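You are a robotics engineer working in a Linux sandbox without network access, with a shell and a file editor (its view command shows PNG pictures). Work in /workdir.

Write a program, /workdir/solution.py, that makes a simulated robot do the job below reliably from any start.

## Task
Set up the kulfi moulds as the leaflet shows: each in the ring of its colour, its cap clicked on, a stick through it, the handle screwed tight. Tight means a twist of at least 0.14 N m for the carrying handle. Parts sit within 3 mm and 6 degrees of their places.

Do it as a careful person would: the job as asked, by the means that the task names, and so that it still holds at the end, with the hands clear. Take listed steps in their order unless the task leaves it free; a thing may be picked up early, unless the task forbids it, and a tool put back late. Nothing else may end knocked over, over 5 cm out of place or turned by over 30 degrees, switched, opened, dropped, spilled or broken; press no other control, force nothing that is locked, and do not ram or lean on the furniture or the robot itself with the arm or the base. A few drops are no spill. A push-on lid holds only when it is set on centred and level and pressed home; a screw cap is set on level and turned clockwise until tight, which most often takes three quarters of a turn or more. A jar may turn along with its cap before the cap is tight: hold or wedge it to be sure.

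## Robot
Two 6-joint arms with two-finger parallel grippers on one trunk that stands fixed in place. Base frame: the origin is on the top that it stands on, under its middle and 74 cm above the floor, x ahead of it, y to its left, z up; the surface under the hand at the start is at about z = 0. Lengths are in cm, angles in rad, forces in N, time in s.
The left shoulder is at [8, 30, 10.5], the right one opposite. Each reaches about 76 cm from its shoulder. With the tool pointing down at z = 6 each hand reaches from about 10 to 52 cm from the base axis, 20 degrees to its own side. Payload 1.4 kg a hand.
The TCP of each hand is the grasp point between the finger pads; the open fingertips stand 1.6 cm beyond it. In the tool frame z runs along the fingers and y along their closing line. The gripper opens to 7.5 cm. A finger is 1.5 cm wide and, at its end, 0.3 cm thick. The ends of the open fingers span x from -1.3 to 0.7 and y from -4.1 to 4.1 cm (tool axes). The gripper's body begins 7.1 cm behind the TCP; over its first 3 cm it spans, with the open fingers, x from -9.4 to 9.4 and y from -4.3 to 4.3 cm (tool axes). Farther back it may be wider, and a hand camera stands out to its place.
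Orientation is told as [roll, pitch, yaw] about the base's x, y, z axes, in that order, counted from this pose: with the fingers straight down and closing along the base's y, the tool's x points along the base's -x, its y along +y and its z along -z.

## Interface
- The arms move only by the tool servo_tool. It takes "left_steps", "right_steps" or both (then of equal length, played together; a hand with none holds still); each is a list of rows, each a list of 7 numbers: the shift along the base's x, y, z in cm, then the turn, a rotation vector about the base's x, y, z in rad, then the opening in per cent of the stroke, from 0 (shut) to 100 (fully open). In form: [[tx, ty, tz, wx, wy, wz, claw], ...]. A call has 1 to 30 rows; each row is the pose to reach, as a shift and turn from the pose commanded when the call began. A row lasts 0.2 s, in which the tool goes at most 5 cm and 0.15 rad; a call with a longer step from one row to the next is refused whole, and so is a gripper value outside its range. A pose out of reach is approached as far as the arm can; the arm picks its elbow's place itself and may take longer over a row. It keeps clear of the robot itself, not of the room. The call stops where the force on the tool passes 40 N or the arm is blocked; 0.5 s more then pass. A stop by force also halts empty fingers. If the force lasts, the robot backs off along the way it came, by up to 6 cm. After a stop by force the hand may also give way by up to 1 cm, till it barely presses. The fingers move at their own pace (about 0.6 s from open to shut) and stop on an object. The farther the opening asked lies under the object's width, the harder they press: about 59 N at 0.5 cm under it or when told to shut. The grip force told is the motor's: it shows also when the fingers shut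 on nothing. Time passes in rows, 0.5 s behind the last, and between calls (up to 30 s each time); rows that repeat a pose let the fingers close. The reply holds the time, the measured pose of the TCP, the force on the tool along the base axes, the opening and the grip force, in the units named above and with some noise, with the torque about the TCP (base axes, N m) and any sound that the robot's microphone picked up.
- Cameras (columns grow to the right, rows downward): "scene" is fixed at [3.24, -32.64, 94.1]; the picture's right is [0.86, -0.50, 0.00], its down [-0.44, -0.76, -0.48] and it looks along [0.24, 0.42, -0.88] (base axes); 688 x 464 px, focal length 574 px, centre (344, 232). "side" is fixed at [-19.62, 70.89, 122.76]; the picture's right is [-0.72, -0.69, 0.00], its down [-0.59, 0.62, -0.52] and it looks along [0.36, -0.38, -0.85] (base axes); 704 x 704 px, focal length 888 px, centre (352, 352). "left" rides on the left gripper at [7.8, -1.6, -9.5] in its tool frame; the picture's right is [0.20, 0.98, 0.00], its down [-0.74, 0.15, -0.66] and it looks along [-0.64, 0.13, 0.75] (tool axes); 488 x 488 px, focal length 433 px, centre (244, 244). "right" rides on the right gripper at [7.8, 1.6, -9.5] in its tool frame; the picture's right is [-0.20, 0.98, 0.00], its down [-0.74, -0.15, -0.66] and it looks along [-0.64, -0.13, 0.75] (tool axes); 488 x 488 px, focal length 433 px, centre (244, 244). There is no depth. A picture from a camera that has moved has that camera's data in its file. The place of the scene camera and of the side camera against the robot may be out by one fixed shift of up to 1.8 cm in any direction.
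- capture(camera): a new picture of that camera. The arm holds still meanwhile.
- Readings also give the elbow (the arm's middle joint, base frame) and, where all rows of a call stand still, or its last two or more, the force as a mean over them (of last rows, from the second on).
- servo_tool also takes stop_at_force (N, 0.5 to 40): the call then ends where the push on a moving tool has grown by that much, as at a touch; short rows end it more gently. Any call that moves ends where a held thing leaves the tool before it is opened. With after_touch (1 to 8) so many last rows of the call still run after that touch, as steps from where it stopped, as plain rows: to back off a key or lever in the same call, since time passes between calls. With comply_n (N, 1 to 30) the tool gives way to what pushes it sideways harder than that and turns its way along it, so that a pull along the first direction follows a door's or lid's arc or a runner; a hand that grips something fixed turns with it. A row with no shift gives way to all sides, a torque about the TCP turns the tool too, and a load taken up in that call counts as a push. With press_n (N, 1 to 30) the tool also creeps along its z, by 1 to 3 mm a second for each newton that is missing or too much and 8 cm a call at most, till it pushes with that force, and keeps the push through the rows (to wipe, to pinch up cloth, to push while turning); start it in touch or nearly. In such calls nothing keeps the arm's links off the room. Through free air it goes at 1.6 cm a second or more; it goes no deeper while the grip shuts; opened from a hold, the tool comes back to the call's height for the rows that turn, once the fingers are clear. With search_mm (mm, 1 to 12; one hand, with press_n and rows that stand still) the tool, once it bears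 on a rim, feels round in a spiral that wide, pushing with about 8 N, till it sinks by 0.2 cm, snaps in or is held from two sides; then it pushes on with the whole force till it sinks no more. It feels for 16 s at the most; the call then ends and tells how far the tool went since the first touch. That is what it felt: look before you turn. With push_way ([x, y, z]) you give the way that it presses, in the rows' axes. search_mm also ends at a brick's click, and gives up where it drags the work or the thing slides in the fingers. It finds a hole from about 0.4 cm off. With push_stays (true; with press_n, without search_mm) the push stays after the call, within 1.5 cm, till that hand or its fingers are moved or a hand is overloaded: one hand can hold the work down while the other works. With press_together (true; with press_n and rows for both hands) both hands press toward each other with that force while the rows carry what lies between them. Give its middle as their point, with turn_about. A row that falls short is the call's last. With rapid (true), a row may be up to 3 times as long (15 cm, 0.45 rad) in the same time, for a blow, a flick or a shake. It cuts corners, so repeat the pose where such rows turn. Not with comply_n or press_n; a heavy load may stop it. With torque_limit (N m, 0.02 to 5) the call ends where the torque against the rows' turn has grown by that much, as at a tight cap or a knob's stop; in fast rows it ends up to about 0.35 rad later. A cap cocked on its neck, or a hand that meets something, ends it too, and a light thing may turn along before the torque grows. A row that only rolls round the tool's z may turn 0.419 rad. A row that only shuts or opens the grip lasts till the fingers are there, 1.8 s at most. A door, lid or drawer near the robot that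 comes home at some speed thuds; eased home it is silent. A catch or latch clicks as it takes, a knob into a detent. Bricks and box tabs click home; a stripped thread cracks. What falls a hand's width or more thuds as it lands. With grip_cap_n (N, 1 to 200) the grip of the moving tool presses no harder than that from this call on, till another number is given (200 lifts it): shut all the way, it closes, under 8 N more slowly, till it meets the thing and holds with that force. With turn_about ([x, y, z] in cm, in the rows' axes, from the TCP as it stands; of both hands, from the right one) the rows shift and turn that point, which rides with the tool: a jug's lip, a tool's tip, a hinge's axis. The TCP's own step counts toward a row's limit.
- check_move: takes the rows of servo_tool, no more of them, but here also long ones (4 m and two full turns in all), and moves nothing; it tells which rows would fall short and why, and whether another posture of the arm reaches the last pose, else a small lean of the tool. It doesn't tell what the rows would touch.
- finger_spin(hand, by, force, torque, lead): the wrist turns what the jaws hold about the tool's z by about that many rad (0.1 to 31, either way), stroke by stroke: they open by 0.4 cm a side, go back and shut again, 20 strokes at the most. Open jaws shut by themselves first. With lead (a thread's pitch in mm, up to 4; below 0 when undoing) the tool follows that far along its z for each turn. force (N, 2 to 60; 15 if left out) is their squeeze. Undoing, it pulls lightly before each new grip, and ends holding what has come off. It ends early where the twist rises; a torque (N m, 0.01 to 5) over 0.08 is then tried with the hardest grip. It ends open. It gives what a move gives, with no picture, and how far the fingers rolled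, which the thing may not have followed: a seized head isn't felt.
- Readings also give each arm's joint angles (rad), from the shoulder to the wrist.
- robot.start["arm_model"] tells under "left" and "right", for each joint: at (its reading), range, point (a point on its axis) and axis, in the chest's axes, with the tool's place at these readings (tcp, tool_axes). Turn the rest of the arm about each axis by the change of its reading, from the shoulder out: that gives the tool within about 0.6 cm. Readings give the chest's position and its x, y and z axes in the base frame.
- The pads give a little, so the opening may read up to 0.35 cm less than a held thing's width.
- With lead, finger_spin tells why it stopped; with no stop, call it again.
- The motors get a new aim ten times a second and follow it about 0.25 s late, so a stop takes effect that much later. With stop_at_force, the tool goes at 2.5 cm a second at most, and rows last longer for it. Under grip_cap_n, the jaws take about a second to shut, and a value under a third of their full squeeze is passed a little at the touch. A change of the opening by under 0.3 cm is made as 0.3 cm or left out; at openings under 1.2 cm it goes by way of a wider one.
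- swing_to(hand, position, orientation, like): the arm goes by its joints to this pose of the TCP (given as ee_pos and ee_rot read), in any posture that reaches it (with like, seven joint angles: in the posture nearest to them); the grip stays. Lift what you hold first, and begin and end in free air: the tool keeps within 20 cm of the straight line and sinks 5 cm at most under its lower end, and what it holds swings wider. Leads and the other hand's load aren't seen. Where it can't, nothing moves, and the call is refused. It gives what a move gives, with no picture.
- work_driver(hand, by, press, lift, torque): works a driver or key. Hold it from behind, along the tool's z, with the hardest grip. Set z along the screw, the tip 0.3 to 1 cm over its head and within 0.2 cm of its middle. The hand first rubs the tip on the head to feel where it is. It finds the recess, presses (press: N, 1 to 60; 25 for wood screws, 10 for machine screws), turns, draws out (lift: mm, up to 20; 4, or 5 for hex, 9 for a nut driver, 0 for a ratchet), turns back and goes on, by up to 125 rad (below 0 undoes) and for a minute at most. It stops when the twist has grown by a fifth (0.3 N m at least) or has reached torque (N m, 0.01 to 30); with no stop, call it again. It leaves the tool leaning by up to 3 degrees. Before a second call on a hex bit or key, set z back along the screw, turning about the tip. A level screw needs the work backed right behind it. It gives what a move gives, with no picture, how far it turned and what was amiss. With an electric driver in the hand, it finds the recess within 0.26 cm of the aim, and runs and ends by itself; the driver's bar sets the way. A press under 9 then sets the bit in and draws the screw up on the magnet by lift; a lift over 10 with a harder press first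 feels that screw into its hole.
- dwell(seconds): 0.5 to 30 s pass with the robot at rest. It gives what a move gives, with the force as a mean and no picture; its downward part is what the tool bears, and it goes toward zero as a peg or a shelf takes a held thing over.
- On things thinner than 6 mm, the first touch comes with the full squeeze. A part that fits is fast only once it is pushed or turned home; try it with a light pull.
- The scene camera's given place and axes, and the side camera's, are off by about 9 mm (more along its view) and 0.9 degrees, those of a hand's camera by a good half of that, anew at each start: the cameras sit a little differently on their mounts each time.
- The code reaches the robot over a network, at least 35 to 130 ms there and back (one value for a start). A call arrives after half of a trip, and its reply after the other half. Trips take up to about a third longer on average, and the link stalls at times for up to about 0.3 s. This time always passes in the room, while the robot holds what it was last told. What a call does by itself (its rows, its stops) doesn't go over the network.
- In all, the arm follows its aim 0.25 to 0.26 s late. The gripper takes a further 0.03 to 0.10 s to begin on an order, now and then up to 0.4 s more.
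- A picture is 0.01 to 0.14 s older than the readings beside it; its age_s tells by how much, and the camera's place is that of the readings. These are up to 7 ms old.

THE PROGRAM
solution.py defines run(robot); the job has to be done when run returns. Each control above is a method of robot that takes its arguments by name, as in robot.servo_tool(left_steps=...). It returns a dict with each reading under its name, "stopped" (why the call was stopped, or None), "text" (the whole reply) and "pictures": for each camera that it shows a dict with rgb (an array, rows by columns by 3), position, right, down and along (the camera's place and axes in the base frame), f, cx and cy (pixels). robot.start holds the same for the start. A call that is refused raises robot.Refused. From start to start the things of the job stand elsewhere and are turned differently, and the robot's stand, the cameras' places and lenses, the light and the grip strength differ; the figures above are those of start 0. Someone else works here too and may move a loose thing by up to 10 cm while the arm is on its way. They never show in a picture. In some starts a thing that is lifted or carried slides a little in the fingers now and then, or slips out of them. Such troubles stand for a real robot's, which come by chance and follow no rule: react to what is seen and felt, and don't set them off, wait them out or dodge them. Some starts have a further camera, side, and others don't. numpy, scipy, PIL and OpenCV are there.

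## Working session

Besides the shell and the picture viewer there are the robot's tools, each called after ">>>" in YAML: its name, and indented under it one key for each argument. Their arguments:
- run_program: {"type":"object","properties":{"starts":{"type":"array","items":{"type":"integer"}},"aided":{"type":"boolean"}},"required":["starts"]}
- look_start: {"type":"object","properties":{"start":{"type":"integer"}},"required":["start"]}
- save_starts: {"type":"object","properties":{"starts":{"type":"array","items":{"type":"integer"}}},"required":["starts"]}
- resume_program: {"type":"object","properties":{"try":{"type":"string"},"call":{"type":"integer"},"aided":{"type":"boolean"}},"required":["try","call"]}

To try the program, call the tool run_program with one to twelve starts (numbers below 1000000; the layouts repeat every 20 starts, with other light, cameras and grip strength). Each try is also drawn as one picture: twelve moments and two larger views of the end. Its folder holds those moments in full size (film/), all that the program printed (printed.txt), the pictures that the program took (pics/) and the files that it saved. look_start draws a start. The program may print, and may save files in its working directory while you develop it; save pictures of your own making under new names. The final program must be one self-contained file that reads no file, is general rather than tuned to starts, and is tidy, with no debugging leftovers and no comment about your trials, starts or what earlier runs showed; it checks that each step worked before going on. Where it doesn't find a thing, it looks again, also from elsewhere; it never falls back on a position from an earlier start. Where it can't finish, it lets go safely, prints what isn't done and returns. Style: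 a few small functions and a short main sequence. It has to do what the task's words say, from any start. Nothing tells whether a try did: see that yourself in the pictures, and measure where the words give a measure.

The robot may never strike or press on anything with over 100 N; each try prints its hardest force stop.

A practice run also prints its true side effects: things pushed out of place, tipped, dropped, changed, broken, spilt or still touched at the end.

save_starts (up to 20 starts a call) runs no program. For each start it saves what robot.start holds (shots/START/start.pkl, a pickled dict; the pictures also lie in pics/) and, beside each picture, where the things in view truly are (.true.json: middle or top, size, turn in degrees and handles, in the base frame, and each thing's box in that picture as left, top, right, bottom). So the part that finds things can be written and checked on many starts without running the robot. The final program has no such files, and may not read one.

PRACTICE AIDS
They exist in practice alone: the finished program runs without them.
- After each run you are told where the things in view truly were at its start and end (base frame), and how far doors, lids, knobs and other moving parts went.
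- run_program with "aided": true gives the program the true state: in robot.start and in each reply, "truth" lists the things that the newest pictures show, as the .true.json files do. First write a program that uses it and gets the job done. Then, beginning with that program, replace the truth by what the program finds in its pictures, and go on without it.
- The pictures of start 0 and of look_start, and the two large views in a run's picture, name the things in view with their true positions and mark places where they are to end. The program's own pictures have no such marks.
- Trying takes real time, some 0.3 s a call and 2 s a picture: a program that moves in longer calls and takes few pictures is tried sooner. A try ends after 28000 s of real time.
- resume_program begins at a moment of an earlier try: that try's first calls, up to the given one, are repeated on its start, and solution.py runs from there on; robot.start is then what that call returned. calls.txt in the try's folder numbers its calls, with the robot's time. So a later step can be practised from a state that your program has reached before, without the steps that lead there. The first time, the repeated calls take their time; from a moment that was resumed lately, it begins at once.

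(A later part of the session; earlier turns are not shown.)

>>> run_program:
  starts: [61,63,66,72,77,78,54,59,50,62,67,75]

```text
start 61: the simulator could not run this start; take another

start 63: the program ran to its end; ended at 1832 s after 1001 calls; force stops 0; side effects: none; picture: runs/032_start63/film.png
truly, at the start (base frame, cm): kulfi stand middle [28.0, 16.0, 3.3], turned -90.0 degrees; yellow kulfi mould middle [39.6, 37.0, 5.3], turned 13.0 degrees; bamboo stick middle [35.5, -4.0, 7.7], turned 86.0 degrees; green kulfi mould middle [20.8, 57.6, 1.8], turned 8.0 degrees; bamboo stick middle [35.1, -9.0, 7.7], turned 86.0 degrees; pink kulfi mould middle [21.8, 32.0, 5.3], turned -168.0 degrees; bamboo stick middle [34.8, -14.0, 7.7], turned 86.0 degrees; blue kulfi mould middle [19.3, 39.4, 5.3], turned 37.0 degrees; bamboo stick middle [39.5, -4.3, 7.7], turned 86.0 degrees; orange kulfi mould middle [35.5, 51.3, 5.3], turned 16.0 degrees; bamboo stick middle [39.1, -9.3, 7.7], turned 86.0 degrees; white kulfi mould middle [12.8, 49.7, 5.3], turned -5.0 degrees; bamboo stick middle [38.8, -14.3, 7.7], turned 86.0 degrees; yellow mould cap middle [13.4, -19.1, 1.6], turned 14.0 degrees; green mould cap middle [27.4, -18.2, 1.9], turned 15.0 degrees; pink mould cap middle [18.1, -8.2, 1.9], turned 90.0 degrees
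truly, at the end (base frame, cm): kulfi stand middle [27.9, 16.3, 3.3], turned -92.0 degrees; yellow kulfi mould middle [27.6, 9.3, 5.1], turned 12.0 degrees; bamboo stick middle [22.0, 20.1, 7.9], turned 77.0 degrees; green kulfi mould middle [33.8, 12.6, 5.1], turned -79.0 degrees; bamboo stick middle [21.7, 13.1, 7.9], turned 85.0 degrees; pink kulfi mould middle [34.0, 19.7, 5.1], turned 129.0 degrees; bamboo stick middle [27.6, 9.3, 7.9], turned 81.0 degrees; blue kulfi mould middle [28.0, 23.4, 5.1], turned -53.0 degrees; bamboo stick middle [28.0, 23.3, 7.9], turned 155.0 degrees; orange kulfi mould middle [21.9, 20.1, 5.1], turned -29.0 degrees; bamboo stick middle [34.0, 19.7, 7.9], turned 146.0 degrees; white kulfi mould middle [21.8, 13.0, 5.1], turned -149.0 degrees; bamboo stick middle [33.8, 12.6, 7.9], turned 81.0 degrees; yellow mould cap middle [27.6, 9.3, 9.7], turned -53.0 degrees; green mould cap middle [33.8, 12.6, 9.7], turned -162.0 degrees; pink mould cap middle [34.0, 19.7, 9.7], turned 88.0 degrees
Mishap: the left arm was stopped: stopped in row 7 (left hand): the held thing left the tool; the commanded pose is now the measured one
The kulfi set is put together.
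181 pics 1001 calls

start 66: the program ran to its end; ended at 2365 s after 1238 calls; force stops 0; side effects: none; picture: runs/032_start66/film.png
truly, at the start (base frame, cm): kulfi stand middle [33.0, 11.0, 3.3], turned -90.0 degrees; yellow kulfi mould middle [39.8, 51.0, 1.7], turned 178.0 degrees; bamboo stick middle [40.7, -8.5, 7.7], turned 90.0 degrees; green kulfi mould middle [22.2, 37.6, 5.3], turned 174.0 degrees; bamboo stick middle [40.7, -13.5, 7.7], turned 90.0 degrees; pink kulfi mould middle [33.8, 33.4, 5.3], turned -127.0 degrees; bamboo stick middle [40.7, -18.5, 7.7], turned 90.0 degrees; blue kulfi mould middle [26.5, 28.4, 5.3], turned 157.0 degrees; bamboo stick middle [44.7, -8.5, 7.7], turned 90.0 degrees; orange kulfi mould middle [51.1, 38.6, 1.8], turned 114.0 degrees; bamboo stick middle [44.7, -13.5, 7.7], turned 90.0 degrees; white kulfi mould middle [25.9, 52.2, 1.8], turned 21.0 degrees; bamboo stick middle [44.7, -18.5, 7.7], turned 90.0 degrees; yellow mould cap middle [16.8, -24.0, 1.5], turned 137.0 degrees; green mould cap middle [47.3, -24.7, 1.4], turned -132.0 degrees; pink mould cap middle [9.6, -13.6, 1.0], turned -163.0 degrees
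truly, at the end (base frame, cm): kulfi stand middle [34.4, 11.6, 3.3], turned -103.0 degrees; yellow kulfi mould middle [32.9, 4.8, 5.1], turned 65.0 degrees; bamboo stick middle [29.4, 16.4, 7.9], turned 79.0 degrees; green kulfi mould middle [39.6, 6.8, 5.1], turned 61.0 degrees; bamboo stick middle [36.1, 18.3, 7.9], turned 78.0 degrees; pink kulfi mould middle [41.0, 13.6, 5.1], turned -138.0 degrees; bamboo stick middle [27.8, 9.5, 7.9], turned 140.0 degrees; blue kulfi mould middle [36.1, 18.4, 5.1], turned 143.0 degrees; bamboo stick middle [41.0, 13.6, 7.9], turned 77.0 degrees; orange kulfi mould middle [29.3, 16.3, 5.1], turned -98.0 degrees; bamboo stick middle [39.6, 6.8, 7.9], turned 78.0 degrees; white kulfi mould middle [27.7, 9.5, 5.1], turned -152.0 degrees; bamboo stick middle [32.9, 4.8, 7.9], turned 77.0 degrees; yellow mould cap middle [32.9, 4.8, 9.7], turned -44.0 degrees; green mould cap middle [39.6, 6.8, 9.7], turned -39.0 degrees; pink mould cap middle [41.0, 13.6, 9.7], turned -125.0 degrees
Mishap: the left arm was stopped: stopped in row 6 (left hand): the held thing left the tool; the commanded pose is now the measured one
Mishap: the left arm was stopped: stopped in row 7 (left hand): the held thing left the tool; the commanded pose is now the measured one
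Mishap: the right arm was stopped: stopped in row 7 (right hand): the held thing left the tool; the commanded pose is now the measured one
Mishap: something is in the way of taking the green cap
Mishap: the left arm was stopped: stopped in row 9 (left hand): the held thing left the tool; the commanded pose is now the measured one
The kulfi set is put together.
238 pics 1238 calls

start 72: the program ran to its end; ended at 1679 s after 959 calls; force stops 0; side effects: none; picture: runs/032_start72/film.png
truly, at the start (base frame, cm): kulfi stand middle [31.3, 15.3, 3.3], turned 90.0 degrees; yellow kulfi mould middle [16.6, 28.5, 4.4], turned 105.0 degrees; bamboo stick middle [40.7, -5.5, 7.7], turned 88.0 degrees; green kulfi mould middle [25.8, 48.9, 5.3], turned -114.0 degrees; bamboo stick middle [40.5, -10.5, 7.7], turned 88.0 degrees; pink kulfi mould middle [44.1, 49.1, 5.3], turned 56.0 degrees; bamboo stick middle [40.3, -15.5, 7.7], turned 88.0 degrees; blue kulfi mould middle [23.6, 31.9, 5.3], turned 111.0 degrees; bamboo stick middle [44.7, -5.7, 7.7], turned 88.0 degrees; orange kulfi mould middle [34.1, 41.7, 5.3], turned 70.0 degrees; bamboo stick middle [44.5, -10.7, 7.7], turned 88.0 degrees; white kulfi mould middle [27.5, 40.7, 5.3], turned 77.0 degrees; bamboo stick middle [44.3, -15.7, 7.7], turned 88.0 degrees; yellow mould cap middle [22.8, -20.4, 1.9], turned 161.0 degrees; green mould cap middle [37.6, -20.5, 1.9], turned -30.0 degrees; pink mould cap middle [10.1, -14.2, 1.0], turned 94.0 degrees
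truly, at the end (base frame, cm): kulfi stand middle [31.4, 15.6, 3.3], turned 85.0 degrees; yellow kulfi mould middle [32.0, 22.5, 5.1], turned 71.0 degrees; bamboo stick middle [25.7, 19.5, 7.9], turned 85.0 degrees; green kulfi mould middle [25.6, 19.6, 5.1], turned 122.0 degrees; bamboo stick middle [32.1, 22.6, 7.9], turned 80.0 degrees; pink kulfi mould middle [24.9, 12.6, 5.1], turned -27.0 degrees; bamboo stick middle [37.8, 18.5, 7.9], turned 86.0 degrees; blue kulfi mould middle [30.8, 8.6, 5.1], turned 65.0 degrees; bamboo stick middle [24.9, 12.5, 7.9], turned 83.0 degrees; orange kulfi mould middle [37.1, 11.6, 5.1], turned 64.0 degrees; bamboo stick middle [30.8, 8.6, 7.9], turned 91.0 degrees; white kulfi mould middle [37.7, 18.6, 5.1], turned -14.0 degrees; bamboo stick middle [37.3, 11.7, 7.8], turned 88.0 degrees; yellow mould cap middle [32.0, 22.5, 9.7], turned -146.0 degrees; green mould cap middle [25.6, 19.6, 9.7], turned -27.0 degrees; pink mould cap middle [24.9, 12.6, 9.7], turned 82.0 degrees
Mishap: the left hand hasn't got the orange cap
Mishap: no clear way for the arm
The kulfi set is put together.
172 pics 959 calls

start 77: the program ran to its end; ended at 527 s after 292 calls; force stops 0; side effects: none; picture: runs/032_start77/film.png
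truly, at the start (base frame, cm): kulfi stand middle [34.9, 15.3, 3.3], turned 99.0 degrees; yellow kulfi mould middle [16.4, 28.4, 4.4], turned -97.0 degrees; bamboo stick middle [40.7, -3.5, 7.7], turned 90.0 degrees; green kulfi mould middle [13.1, 42.7, 1.7], turned 81.0 degrees; bamboo stick middle [40.7, -8.5, 7.7], turned 90.0 degrees; pink kulfi mould middle [37.9, 32.3, 5.3], turned 88.0 degrees; bamboo stick middle [40.7, -13.5, 7.7], turned 90.0 degrees; blue kulfi mould middle [44.3, 46.7, 5.3], turned 154.0 degrees; bamboo stick middle [44.7, -3.5, 7.7], turned 90.0 degrees; orange kulfi mould middle [24.7, 38.1, 5.3], turned 170.0 degrees; bamboo stick middle [44.7, -8.5, 7.7], turned 90.0 degrees; white kulfi mould middle [30.1, 51.8, 5.3], turned 134.0 degrees; bamboo stick middle [44.7, -13.5, 7.7], turned 90.0 degrees; yellow mould cap middle [5.9, -15.2, 1.0], turned -44.0 degrees; green mould cap middle [30.7, -20.0, 1.7], turned -73.0 degrees; pink mould cap middle [21.7, -8.5, 1.9], turned 90.0 degrees
truly, at the end (base frame, cm): kulfi stand middle [34.9, 15.3, 3.3], turned 99.0 degrees; yellow kulfi mould middle [33.8, 22.2, 5.1], turned -96.0 degrees; bamboo stick middle [40.7, -3.5, 7.7], turned 90.0 degrees; green kulfi mould middle [13.1, 42.7, 1.7], turned 81.0 degrees; bamboo stick middle [40.7, -8.5, 7.7], turned 90.0 degrees; pink kulfi mould middle [29.5, 10.8, 5.1], turned 88.0 degrees; bamboo stick middle [40.7, -13.5, 7.7], turned 90.0 degrees; blue kulfi mould middle [36.1, 8.3, 5.1], turned 154.0 degrees; bamboo stick middle [44.7, -3.5, 7.7], turned 90.0 degrees; orange kulfi mould middle [41.4, 12.7, 5.1], turned 70.0 degrees; bamboo stick middle [44.7, -8.5, 7.7], turned 90.0 degrees; white kulfi mould middle [40.4, 19.6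, 5.1], turned 134.0 degrees; bamboo stick middle [44.7, -13.5, 7.7], turned 90.0 degrees; yellow mould cap middle [5.9, -15.2, 1.0], turned -44.0 degrees; green mould cap middle [30.7, -20.0, 1.7], turned -73.0 degrees; pink mould cap middle [21.7, -8.5, 1.9], turned 90.0 degrees
Mishap: the left arm was stopped: out of reach
Mishap: the left arm was stopped: out of reach
Mishap: the left arm was stopped: out of reach
Mishap: the left arm was stopped: out of reach
Mishap: the left arm was stopped: out of reach
Mishap: the left arm was stopped: out of reach
Mishap: the left arm was stopped: out of reach
Mishap: the left arm was stopped: out of reach
Mishap: the left arm was stopped: out of reach
Mishap: the left arm was stopped: out of reach
Stopped: not every mould could be put in its place
Not done: green mould, pink cap, blue cap, orange cap, white cap, yellow cap, green cap, stick, stick, stick, stick, stick, stick, handle
67 pics 292 calls

start 78: the program ran to its end; ended at 2652 s after 1247 calls; force stops 0; side effects: kulfi stick is still touched; picture: runs/032_start78/film.png
truly, at the start (base frame, cm): kulfi stand middle [27.5, 26.2, 3.3], turned -88.0 degrees; yellow kulfi mould middle [24.6, 43.8, 5.3], turned 23.0 degrees; bamboo stick middle [35.7, 6.5, 7.7], turned 90.0 degrees; green kulfi mould middle [13.7, 60.6, 5.3], turned -73.0 degrees; bamboo stick middle [35.7, 1.5, 7.7], turned 90.0 degrees; pink kulfi mould middle [35.0, 65.8, 1.8], turned 172.0 degrees; bamboo stick middle [35.7, -3.5, 7.7], turned 90.0 degrees; blue kulfi mould middle [14.5, 46.6, 5.3], turned 78.0 degrees; bamboo stick middle [39.7, 6.5, 7.7], turned 90.0 degrees; orange kulfi mould middle [31.8, 43.7, 5.3], turned -80.0 degrees; bamboo stick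 middle [39.7, 1.5, 7.7], turned 90.0 degrees; white kulfi mould middle [20.3, 57.9, 5.3], turned 180.0 degrees; bamboo stick middle [39.7, -3.5, 7.7], turned 90.0 degrees; yellow mould cap middle [8.8, -8.3, 1.0], turned -108.0 degrees; green mould cap middle [21.1, 8.6, 1.9], turned 94.0 degrees; pink mould cap middle [13.4, 1.4, 1.9], turned -33.0 degrees
truly, at the end (base frame, cm): kulfi stand middle [27.5, 26.1, 3.3], turned -88.0 degrees; yellow kulfi mould middle [27.6, 19.1, 5.1], turned 26.0 degrees; bamboo stick middle [27.3, 33.0, 7.9], turned 130.0 degrees; green kulfi mould middle [33.6, 22.9, 5.1], turned 166.0 degrees; bamboo stick middle [33.5, 29.7, 7.9], turned 90.0 degrees; pink kulfi mould middle [33.5, 29.8, 5.1], turned -21.0 degrees; bamboo stick middle [21.6, 22.4, 7.9], turned 100.0 degrees; blue kulfi mould middle [27.3, 33.1, 5.1], turned 19.0 degrees; bamboo stick middle [27.6, 19.0, 7.9], turned 154.0 degrees; orange kulfi mould middle [21.4, 29.5, 5.1], turned -72.0 degrees; bamboo stick middle [33.6, 22.9, 7.9], turned 157.0 degrees; white kulfi mould middle [21.6, 22.5, 5.1], turned 122.0 degrees; bamboo stick middle [13.2, -63.7, 34.0], turned -162.0 degrees; yellow mould cap middle [27.6, 19.1, 9.7], turned -106.0 degrees; green mould cap middle [33.6, 22.9, 9.7], turned 92.0 degrees; pink mould cap middle [33.5, 29.8, 9.7], turned -33.0 degrees
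Mishap: the orange stick has turned in the fingers
Mishap: the orange stick can't be taken as planned
Mishap: something is in the way of taking the orange stick
Mishap: the orange stick can't be taken as planned
Mishap: the left hand can't get a view of the orange stick
Mishap: the orange stick can't be taken as planned
Mishap: the orange stick isn't where it was
Mishap: the left hand can't get a view of the orange stick
Mishap: the orange stick can't be taken as planned
KeyboardInterrupt: dev budget

start 54: the program ran to its end; ended at 2071 s after 1162 calls; force stops 0; side effects: none; picture: runs/032_start54/film.png
truly, at the start (base frame, cm): kulfi stand middle [33.0, 11.0, 3.3], turned -90.0 degrees; yellow kulfi mould middle [18.9, 19.3, 1.7], turned -177.0 degrees; bamboo stick middle [40.7, -8.5, 7.7], turned 90.0 degrees; green kulfi mould middle [19.7, 41.9, 5.3], turned 95.0 degrees; bamboo stick middle [40.7, -13.5, 7.7], turned 90.0 degrees; pink kulfi mould middle [52.1, 37.5, 1.8], turned 98.0 degrees; bamboo stick middle [40.7, -18.5, 7.7], turned 90.0 degrees; blue kulfi mould middle [36.8, 35.8, 5.3], turned -93.0 degrees; bamboo stick middle [44.7, -8.5, 7.7], turned 90.0 degrees; orange kulfi mould middle [40.2, 43.1, 5.3], turned 128.0 degrees; bamboo stick middle [44.7, -13.5, 7.7], turned 90.0 degrees; white kulfi mould middle [31.4, 49.2, 4.4], turned -30.0 degrees; bamboo stick middle [44.7, -18.5, 7.7], turned 90.0 degrees; yellow mould cap middle [12.4, -6.3, 1.0], turned 93.0 degrees; green mould cap middle [33.7, -24.0, 1.9], turned 80.0 degrees; pink mould cap middle [11.7, -15.8, 1.0], turned 18.0 degrees
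truly, at the end (base frame, cm): kulfi stand middle [33.0, 11.0, 3.3], turned -90.0 degrees; yellow kulfi mould middle [33.0, 4.1, 5.1], turned -109.0 degrees; bamboo stick middle [26.9, 14.6, 7.9], turned 90.0 degrees; green kulfi mould middle [39.2, 7.5, 5.1], turned -6.0 degrees; bamboo stick middle [33.2, 18.0, 7.9], turned 91.0 degrees; pink kulfi mould middle [39.1, 14.6, 5.1], turned 13.0 degrees; bamboo stick middle [27.0, 7.6, 7.9], turned 100.0 degrees; blue kulfi mould middle [33.1, 18.1, 5.1], turned -95.0 degrees; bamboo stick middle [39.0, 14.6, 7.9], turned 92.0 degrees; orange kulfi mould middle [26.9, 14.5, 5.1], turned 126.0 degrees; bamboo stick middle [39.2, 7.6, 7.9], turned 82.0 degrees; white kulfi mould middle [26.9, 7.6, 5.1], turned -123.0 degrees; bamboo stick middle [33.1, 4.2, 7.8], turned 94.0 degrees; yellow mould cap middle [33.0, 4.1, 9.7], turned 96.0 degrees; green mould cap middle [39.2, 7.5, 9.7], turned 109.0 degrees; pink mould cap middle [39.1, 14.6, 9.7], turned 119.0 degrees
Mishap: the left arm was stopped: out of reach
Mishap: no clear way for the arm
The kulfi set is put together.
206 pics 1162 calls

start 59: the program ran to its end; ended at 2147 s after 1126 calls; force stops 0; side effects: none; picture: runs/032_start59/film.png
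truly, at the start (base frame, cm): kulfi stand middle [28.2, 15.9, 3.3], turned -89.0 degrees; yellow kulfi mould middle [38.1, 39.1, 5.3], turned -40.0 degrees; bamboo stick middle [35.7, -3.5, 7.7], turned 90.0 degrees; green kulfi mould middle [15.2, 41.5, 5.3], turned -170.0 degrees; bamboo stick middle [35.7, -8.5, 7.7], turned 90.0 degrees; pink kulfi mould middle [30.4, 30.7, 5.3], turned 142.0 degrees; bamboo stick middle [35.7, -13.5, 7.7], turned 90.0 degrees; blue kulfi mould middle [41.0, 48.4, 5.3], turned -149.0 degrees; bamboo stick middle [39.7, -3.5, 7.7], turned 90.0 degrees; orange kulfi mould middle [31.6, 50.4, 5.3], turned 46.0 degrees; bamboo stick middle [39.7, -8.5, 7.7], turned 90.0 degrees; white kulfi mould middle [22.5, 42.6, 5.3], turned 63.0 degrees; bamboo stick middle [39.7, -13.5, 7.7], turned 90.0 degrees; yellow mould cap middle [16.7, -16.1, 1.9], turned 90.0 degrees; green mould cap middle [30.3, -18.8, 1.9], turned 48.0 degrees; pink mould cap middle [12.1, -6.8, 1.7], turned 32.0 degrees
truly, at the end (base frame, cm): kulfi stand middle [28.2, 15.9, 3.3], turned -89.0 degrees; yellow kulfi mould middle [28.3, 8.8, 5.1], turned -39.0 degrees; bamboo stick middle [22.0, 19.3, 7.9], turned 120.0 degrees; green kulfi mould middle [34.3, 12.5, 5.1], turned 40.0 degrees; bamboo stick middle [22.2, 12.3, 7.9], turned 90.0 degrees; pink kulfi mould middle [34.2, 19.4, 5.1], turned 142.0 degrees; bamboo stick middle [28.4, 8.8, 7.9], turned 141.0 degrees; blue kulfi mould middle [28.1, 22.9, 5.1], turned 158.0 degrees; bamboo stick middle [28.0, 22.9, 7.9], turned 161.0 degrees; orange kulfi mould middle [22.0, 19.3, 5.1], turned 4.0 degrees; bamboo stick middle [34.2, 19.4, 7.9], turned 148.0 degrees; white kulfi mould middle [22.1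, 12.3, 5.1], turned 5.0 degrees; bamboo stick middle [34.2, 12.4, 7.9], turned 92.0 degrees; yellow mould cap middle [28.3, 8.8, 9.7], turned 150.0 degrees; green mould cap middle [34.3, 12.5, 9.7], turned 47.0 degrees; pink mould cap middle [34.2, 19.4, 9.7], turned 32.0 degrees
The kulfi set is put together.
239 pics 1126 calls

start 50: the program ran to its end; ended at 2429 s after 1458 calls; force stops 3, the hardest at 40 N; side effects: none; picture: runs/032_start50/film.png
truly, at the start (base frame, cm): kulfi stand middle [33.0, -19.0, 3.3], turned -90.0 degrees; yellow kulfi mould middle [22.7, 3.2, 5.3], turned 161.0 degrees; bamboo stick middle [42.2, -36.9, 7.7], turned 92.0 degrees; green kulfi mould middle [24.2, 10.4, 5.3], turned -55.0 degrees; bamboo stick middle [42.2, -41.9, 7.7], turned 90.0 degrees; pink kulfi mould middle [36.6, 0.5, 5.3], turned 90.0 degrees; bamboo stick middle [42.2, -46.9, 7.7], turned 90.0 degrees; blue kulfi mould middle [11.9, -4.2, 1.7], turned -89.0 degrees; bamboo stick middle [46.2, -36.9, 7.7], turned 90.0 degrees; orange kulfi mould middle [39.0, 15.2, 5.3], turned 48.0 degrees; bamboo stick middle [46.2, -41.9, 7.7], turned 90.0 degrees; white kulfi mould middle [23.6, 18.2, 4.4], turned -12.0 degrees; bamboo stick middle [46.2, -46.9, 7.7], turned 90.0 degrees; yellow mould cap middle [23.2, -49.5, 1.9], turned 90.0 degrees; green mould cap middle [41.7, -52.0, 1.9], turned -29.0 degrees; pink mould cap middle [7.6, -45.7, 1.0], turned -134.0 degrees
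truly, at the end (base frame, cm): kulfi stand middle [33.1, -19.2, 3.3], turned -88.0 degrees; yellow kulfi mould middle [33.3, -26.1, 5.1], turned 162.0 degrees; bamboo stick middle [33.0, -12.1, 7.9], turned 95.0 degrees; green kulfi mould middle [39.2, -22.4, 5.1], turned -52.0 degrees; bamboo stick middle [33.3, -26.0, 7.9], turned 87.0 degrees; pink kulfi mould middle [39.1, -15.4, 5.1], turned 90.0 degrees; bamboo stick middle [27.2, -23.0, 7.9], turned 68.0 degrees; blue kulfi mould middle [32.9, -12.1, 5.1], turned -118.0 degrees; bamboo stick middle [39.3, -22.4, 7.9], turned -177.0 degrees; orange kulfi mould middle [26.9, -15.8, 5.1], turned -48.0 degrees; bamboo stick middle [39.2, -15.4, 7.9], turned 89.0 degrees; white kulfi mould middle [27.2, -22.8, 5.1], turned -79.0 degrees; bamboo stick middle [26.9, -15.7, 7.9], turned 88.0 degrees; yellow mould cap middle [33.3, -26.1, 9.7], turned 150.0 degrees; green mould cap middle [39.2, -22.4, 9.7], turned 174.0 degrees; pink mould cap middle [39.1, -15.4, 9.7], turned -54.0 degrees
Mishap: the left arm was stopped: stopped in row 10 (left hand): the force on the tool passed its limit at 40 N (the readings are from after the stop); the commanded pose is now the measured one
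The kulfi set is put together.
226 pics 1458 calls

start 62: the program ran to its end; ended at 1409 s after 853 calls; force stops 0; side effects: none; picture: runs/032_start62/film.png
truly, at the start (base frame, cm): kulfi stand middle [33.0, 11.0, 3.3], turned -90.0 degrees; yellow kulfi mould middle [28.8, 30.5, 5.3], turned 90.0 degrees; bamboo stick middle [42.1, -8.7, 7.7], turned 92.0 degrees; green kulfi mould middle [32.7, 50.9, 1.7], turned 0.0 degrees; bamboo stick middle [42.3, -13.7, 7.7], turned 92.0 degrees; pink kulfi mould middle [44.3, 44.3, 5.3], turned 40.0 degrees; bamboo stick middle [42.4, -18.7, 7.7], turned 92.0 degrees; blue kulfi mould middle [21.3, 27.0, 5.3], turned -16.0 degrees; bamboo stick middle [46.1, -8.6, 7.7], turned 92.0 degrees; orange kulfi mould middle [37.5, 37.4, 5.3], turned 4.0 degrees; bamboo stick middle [46.3, -13.6, 7.7], turned 92.0 degrees; white kulfi mould middle [20.6, 34.9, 5.3], turned 158.0 degrees; bamboo stick middle [46.4, -18.6, 7.7], turned 92.0 degrees; yellow mould cap middle [11.6, -15.9, 1.0], turned 173.0 degrees; green mould cap middle [39.3, -25.5, 1.7], turned 97.0 degrees; pink mould cap middle [23.3, -17.0, 1.9], turned 161.0 degrees
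truly, at the end (base frame, cm): kulfi stand middle [33.0, 11.0, 3.3], turned -90.0 degrees; yellow kulfi mould middle [33.1, 4.0, 5.1], turned 90.0 degrees; bamboo stick middle [27.0, 14.5, 7.9], turned 94.0 degrees; green kulfi mould middle [39.2, 7.5, 5.1], turned -55.0 degrees; bamboo stick middle [33.0, 17.9, 7.9], turned 92.0 degrees; pink kulfi mould middle [39.1, 14.5, 5.1], turned 40.0 degrees; bamboo stick middle [39.2, 7.5, 7.9], turned 102.0 degrees; blue kulfi mould middle [33.0, 18.0, 5.1], turned -49.0 degrees; bamboo stick middle [46.1, -8.6, 7.7], turned 91.0 degrees; orange kulfi mould middle [26.9, 14.5, 5.1], turned 5.0 degrees; bamboo stick middle [46.2, -13.6, 7.7], turned 91.0 degrees; white kulfi mould middle [27.0, 7.5, 5.1], turned 44.0 degrees; bamboo stick middle [29.4, 16.6, 5.3], turned 14.0 degrees; yellow mould cap middle [33.1, 4.0, 9.7], turned 174.0 degrees; green mould cap middle [39.2, 7.5, 9.7], turned -142.0 degrees; pink mould cap middle [39.1, 14.5, 9.7], turned 159.0 degrees
Mishap: something is in the way of taking the yellow cap
Mishap: no clear way for the arm
Mishap: no clear way for the arm
Mishap: no clear way for the arm
Mishap: no clear way for the arm
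Mishap: no clear way for the arm
Mishap: no clear way for the arm
Mishap: no clear way for the arm
Mishap: no clear way for the arm
Mishap: no clear way for the arm
Mishap: no clear way for the arm
Stopped: not every stick could be put in its place
Not done: pink stick, white stick, white stick, handle
150 pics 853 calls

start 67: the program ran to its end; ended at 2650 s after 1405 calls; force stops 0; side effects: none; picture: runs/032_start67/film.png
truly, at the start (base frame, cm): kulfi stand middle [30.3, 15.7, 3.3], turned 8.0 degrees; yellow kulfi mould middle [15.9, 33.7, 5.3], turned -98.0 degrees; bamboo stick middle [35.7, -3.5, 7.7], turned 90.0 degrees; green kulfi mould middle [15.2, 56.8, 1.8], turned 15.0 degrees; bamboo stick middle [35.7, -8.5, 7.7], turned 90.0 degrees; pink kulfi mould middle [22.5, 35.3, 5.3], turned -63.0 degrees; bamboo stick middle [35.7, -13.5, 7.7], turned 90.0 degrees; blue kulfi mould middle [43.3, 44.2, 4.4], turned 137.0 degrees; bamboo stick middle [39.7, -3.5, 7.7], turned 90.0 degrees; orange kulfi mould middle [37.4, 55.8, 1.7], turned -171.0 degrees; bamboo stick middle [39.7, -8.5, 7.7], turned 90.0 degrees; white kulfi mould middle [23.7, 49.7, 5.3], turned -73.0 degrees; bamboo stick middle [39.7, -13.5, 7.7], turned 90.0 degrees; yellow mould cap middle [13.7, -19.1, 1.6], turned 165.0 degrees; green mould cap middle [26.8, -20.0, 1.7], turned -72.0 degrees; pink mould cap middle [11.1, -7.9, 1.5], turned 84.0 degrees
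truly, at the end (base frame, cm): kulfi stand middle [30.3, 15.7, 3.3], turned 8.0 degrees; yellow kulfi mould middle [37.3, 16.7, 5.1], turned -98.0 degrees; bamboo stick middle [26.0, 21.1, 7.9], turned 90.0 degrees; green kulfi mould middle [32.9, 22.2, 5.1], turned -68.0 degrees; bamboo stick middle [32.9, 22.2, 7.9], turned 89.0 degrees; pink kulfi mould middle [26.0, 21.1, 5.1], turned -63.0 degrees; bamboo stick middle [37.3, 16.7, 7.9], turned 91.0 degrees; blue kulfi mould middle [23.3, 14.7, 5.1], turned 137.0 degrees; bamboo stick middle [23.4, 14.7, 7.9], turned 151.0 degrees; orange kulfi mould middle [27.7, 9.2, 5.1], turned 100.0 degrees; bamboo stick middle [27.7, 9.2, 7.9], turned 84.0 degrees; white kulfi mould middle [34.6, 10.3, 5.1], turned -164.0 degrees; bamboo stick middle [39.8, -13.6, 7.7], turned 90.0 degrees; yellow mould cap middle [37.3, 16.7, 9.7], turned -128.0 degrees; green mould cap middle [32.9, 22.2, 9.7], turned -10.0 degrees; pink mould cap middle [26.0, 21.1, 9.7], turned 112.0 degrees
Mishap: the left arm was stopped: out of reach
Mishap: the orange cap doesn't lie about
Mishap: the orange cap doesn't lie about
Mishap: the orange cap doesn't lie about
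KeyboardInterrupt: dev budget

start 75: the program ran to its end; ended at 2650 s after 1363 calls; force stops 0; side effects: none; picture: runs/032_start75/film.png
truly, at the start (base frame, cm): kulfi stand middle [28.0, 16.0, 3.3], turned -90.0 degrees; yellow kulfi mould middle [30.4, 41.5, 5.3], turned -178.0 degrees; bamboo stick middle [35.7, -3.5, 7.7], turned 90.0 degrees; green kulfi mould middle [15.2, 43.0, 5.3], turned 37.0 degrees; bamboo stick middle [35.7, -8.5, 7.7], turned 90.0 degrees; pink kulfi mould middle [38.0, 38.0, 5.3], turned 155.0 degrees; bamboo stick middle [35.7, -13.5, 7.7], turned 90.0 degrees; blue kulfi mould middle [27.2, 30.8, 5.3], turned -24.0 degrees; bamboo stick middle [39.7, -3.5, 7.7], turned 90.0 degrees; orange kulfi mould middle [37.5, 51.3, 5.3], turned -22.0 degrees; bamboo stick middle [39.7, -8.5, 7.7], turned 90.0 degrees; white kulfi mould middle [18.0, 53.9, 4.4], turned 16.0 degrees; bamboo stick middle [39.7, -13.5, 7.7], turned 90.0 degrees; yellow mould cap middle [12.4, -16.7, 1.8], turned 57.0 degrees; green mould cap middle [35.5, -18.6, 1.9], turned -5.0 degrees; pink mould cap middle [13.5, -8.1, 1.9], turned 17.0 degrees
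truly, at the end (base frame, cm): kulfi stand middle [28.0, 16.0, 3.3], turned -90.0 degrees; yellow kulfi mould middle [28.0, 9.0, 5.1], turned -180.0 degrees; bamboo stick middle [21.0, 19.1, 7.8], turned 74.0 degrees; green kulfi mould middle [34.1, 12.5, 5.1], turned -116.0 degrees; bamboo stick middle [21.9, 12.6, 7.8], turned 89.0 degrees; pink kulfi mould middle [34.0, 19.5, 5.1], turned 155.0 degrees; bamboo stick middle [27.9, 9.0, 7.9], turned 94.0 degrees; blue kulfi mould middle [28.0, 22.9, 5.1], turned -34.0 degrees; bamboo stick middle [28.0, 22.9, 7.9], turned 151.0 degrees; orange kulfi mould middle [21.9, 19.5, 5.2], turned -61.0 degrees; bamboo stick middle [33.9, 19.4, 7.9], turned 90.0 degrees; white kulfi mould middle [22.0, 12.5, 5.1], turned -88.0 degrees; bamboo stick middle [34.1, 12.5, 7.9], turned 120.0 degrees; yellow mould cap middle [28.0, 9.0, 9.7], turned 158.0 degrees; green mould cap middle [34.1, 12.5, 9.7], turned -6.0 degrees; pink mould cap middle [34.0, 19.5, 9.7], turned 17.0 degrees
Mishap: the left arm was stopped: out of reach
Mishap: the left arm was stopped: out of reach
Mishap: the left hand hasn't got the handle
Mishap: the left hand hasn't got the handle
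Mishap: the left hand hasn't got the handle
Mishap: the left hand hasn't got the handle
Mishap: the right hand hasn't got the handle
KeyboardInterrupt: dev budget
```

```bash
cd /workdir && cat dev/ev.sh && for s in 63 66 72 54 59 50; do echo == $s; grep ' turn [0-9]' runs/032_start$s/events.txt | tail -3; done; ls runs/032_start63
```

```text
#!/bin/bash
# ev.sh run [grep-v pattern]
grep -a -v -E "${2:-settle|let_go}" /workdir/runs/$1/events.txt | grep -a -E '^c[0-9]' | cut -d' ' -f2,4- | sed 's/\[ */[/g; s/  */ /g' | cut -c1-${3:-130}
== 63
c974 p176 t1773 turn 1435 False [ 0.12 -0.25  0.03]
c980 p176 t1786 turn 1495 True [-0.13  0.2  -0.29]
c986 p176 t1795 turn 1498 True [-0.09  0.18 -0.28]
== 66
c1173 p223 t2230 turn 1515 False [-0.03  0.26  0.67]
c1212 p231 t2308 turn 4 True [-0.03 -0.07 -0.32]
c1219 p231 t2317 turn 22 True [ 0.08  0.14 -0.29]
== 72
c930 p167 t1612 turn 1358 False [0.14 0.44 0.03]
c937 p167 t1629 turn 1486 True [ 0.12 -0.02 -0.25]
c943 p167 t1641 turn 1489 True [ 0.09  0.01 -0.29]
== 54
c1134 p201 t2014 turn 1433 True [-0.16  0.12 -0.27]
c1141 p201 t2025 turn 1435 True [-0.1  -0.22 -0.2 ]
c1146 p201 t2030 turn 1455 True [ 0.   -0.16 -0.24]
== 59
c1098 p234 t2089 turn 1425 True [-0.16  0.14 -0.21]
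c1105 p234 t2099 turn 1428 True [-0.01  0.02 -0.2 ]
c1110 p234 t2105 turn 1458 True [ 0.08 -0.06 -0.27]
== 50
c1420 p219 t2352 turn 1344 False [-0.19 -0.13  0.07]
c1429 p219 t2364 turn 1374 False [-0.05 -0.15  0.14]
c1437 p219 t2375 turn 1392 True [-0.06 -0.26 -0.28]
calls.txt
events.txt
film
film.png
log.pkl
pics
printed.txt
solution.py
states.pkl
```

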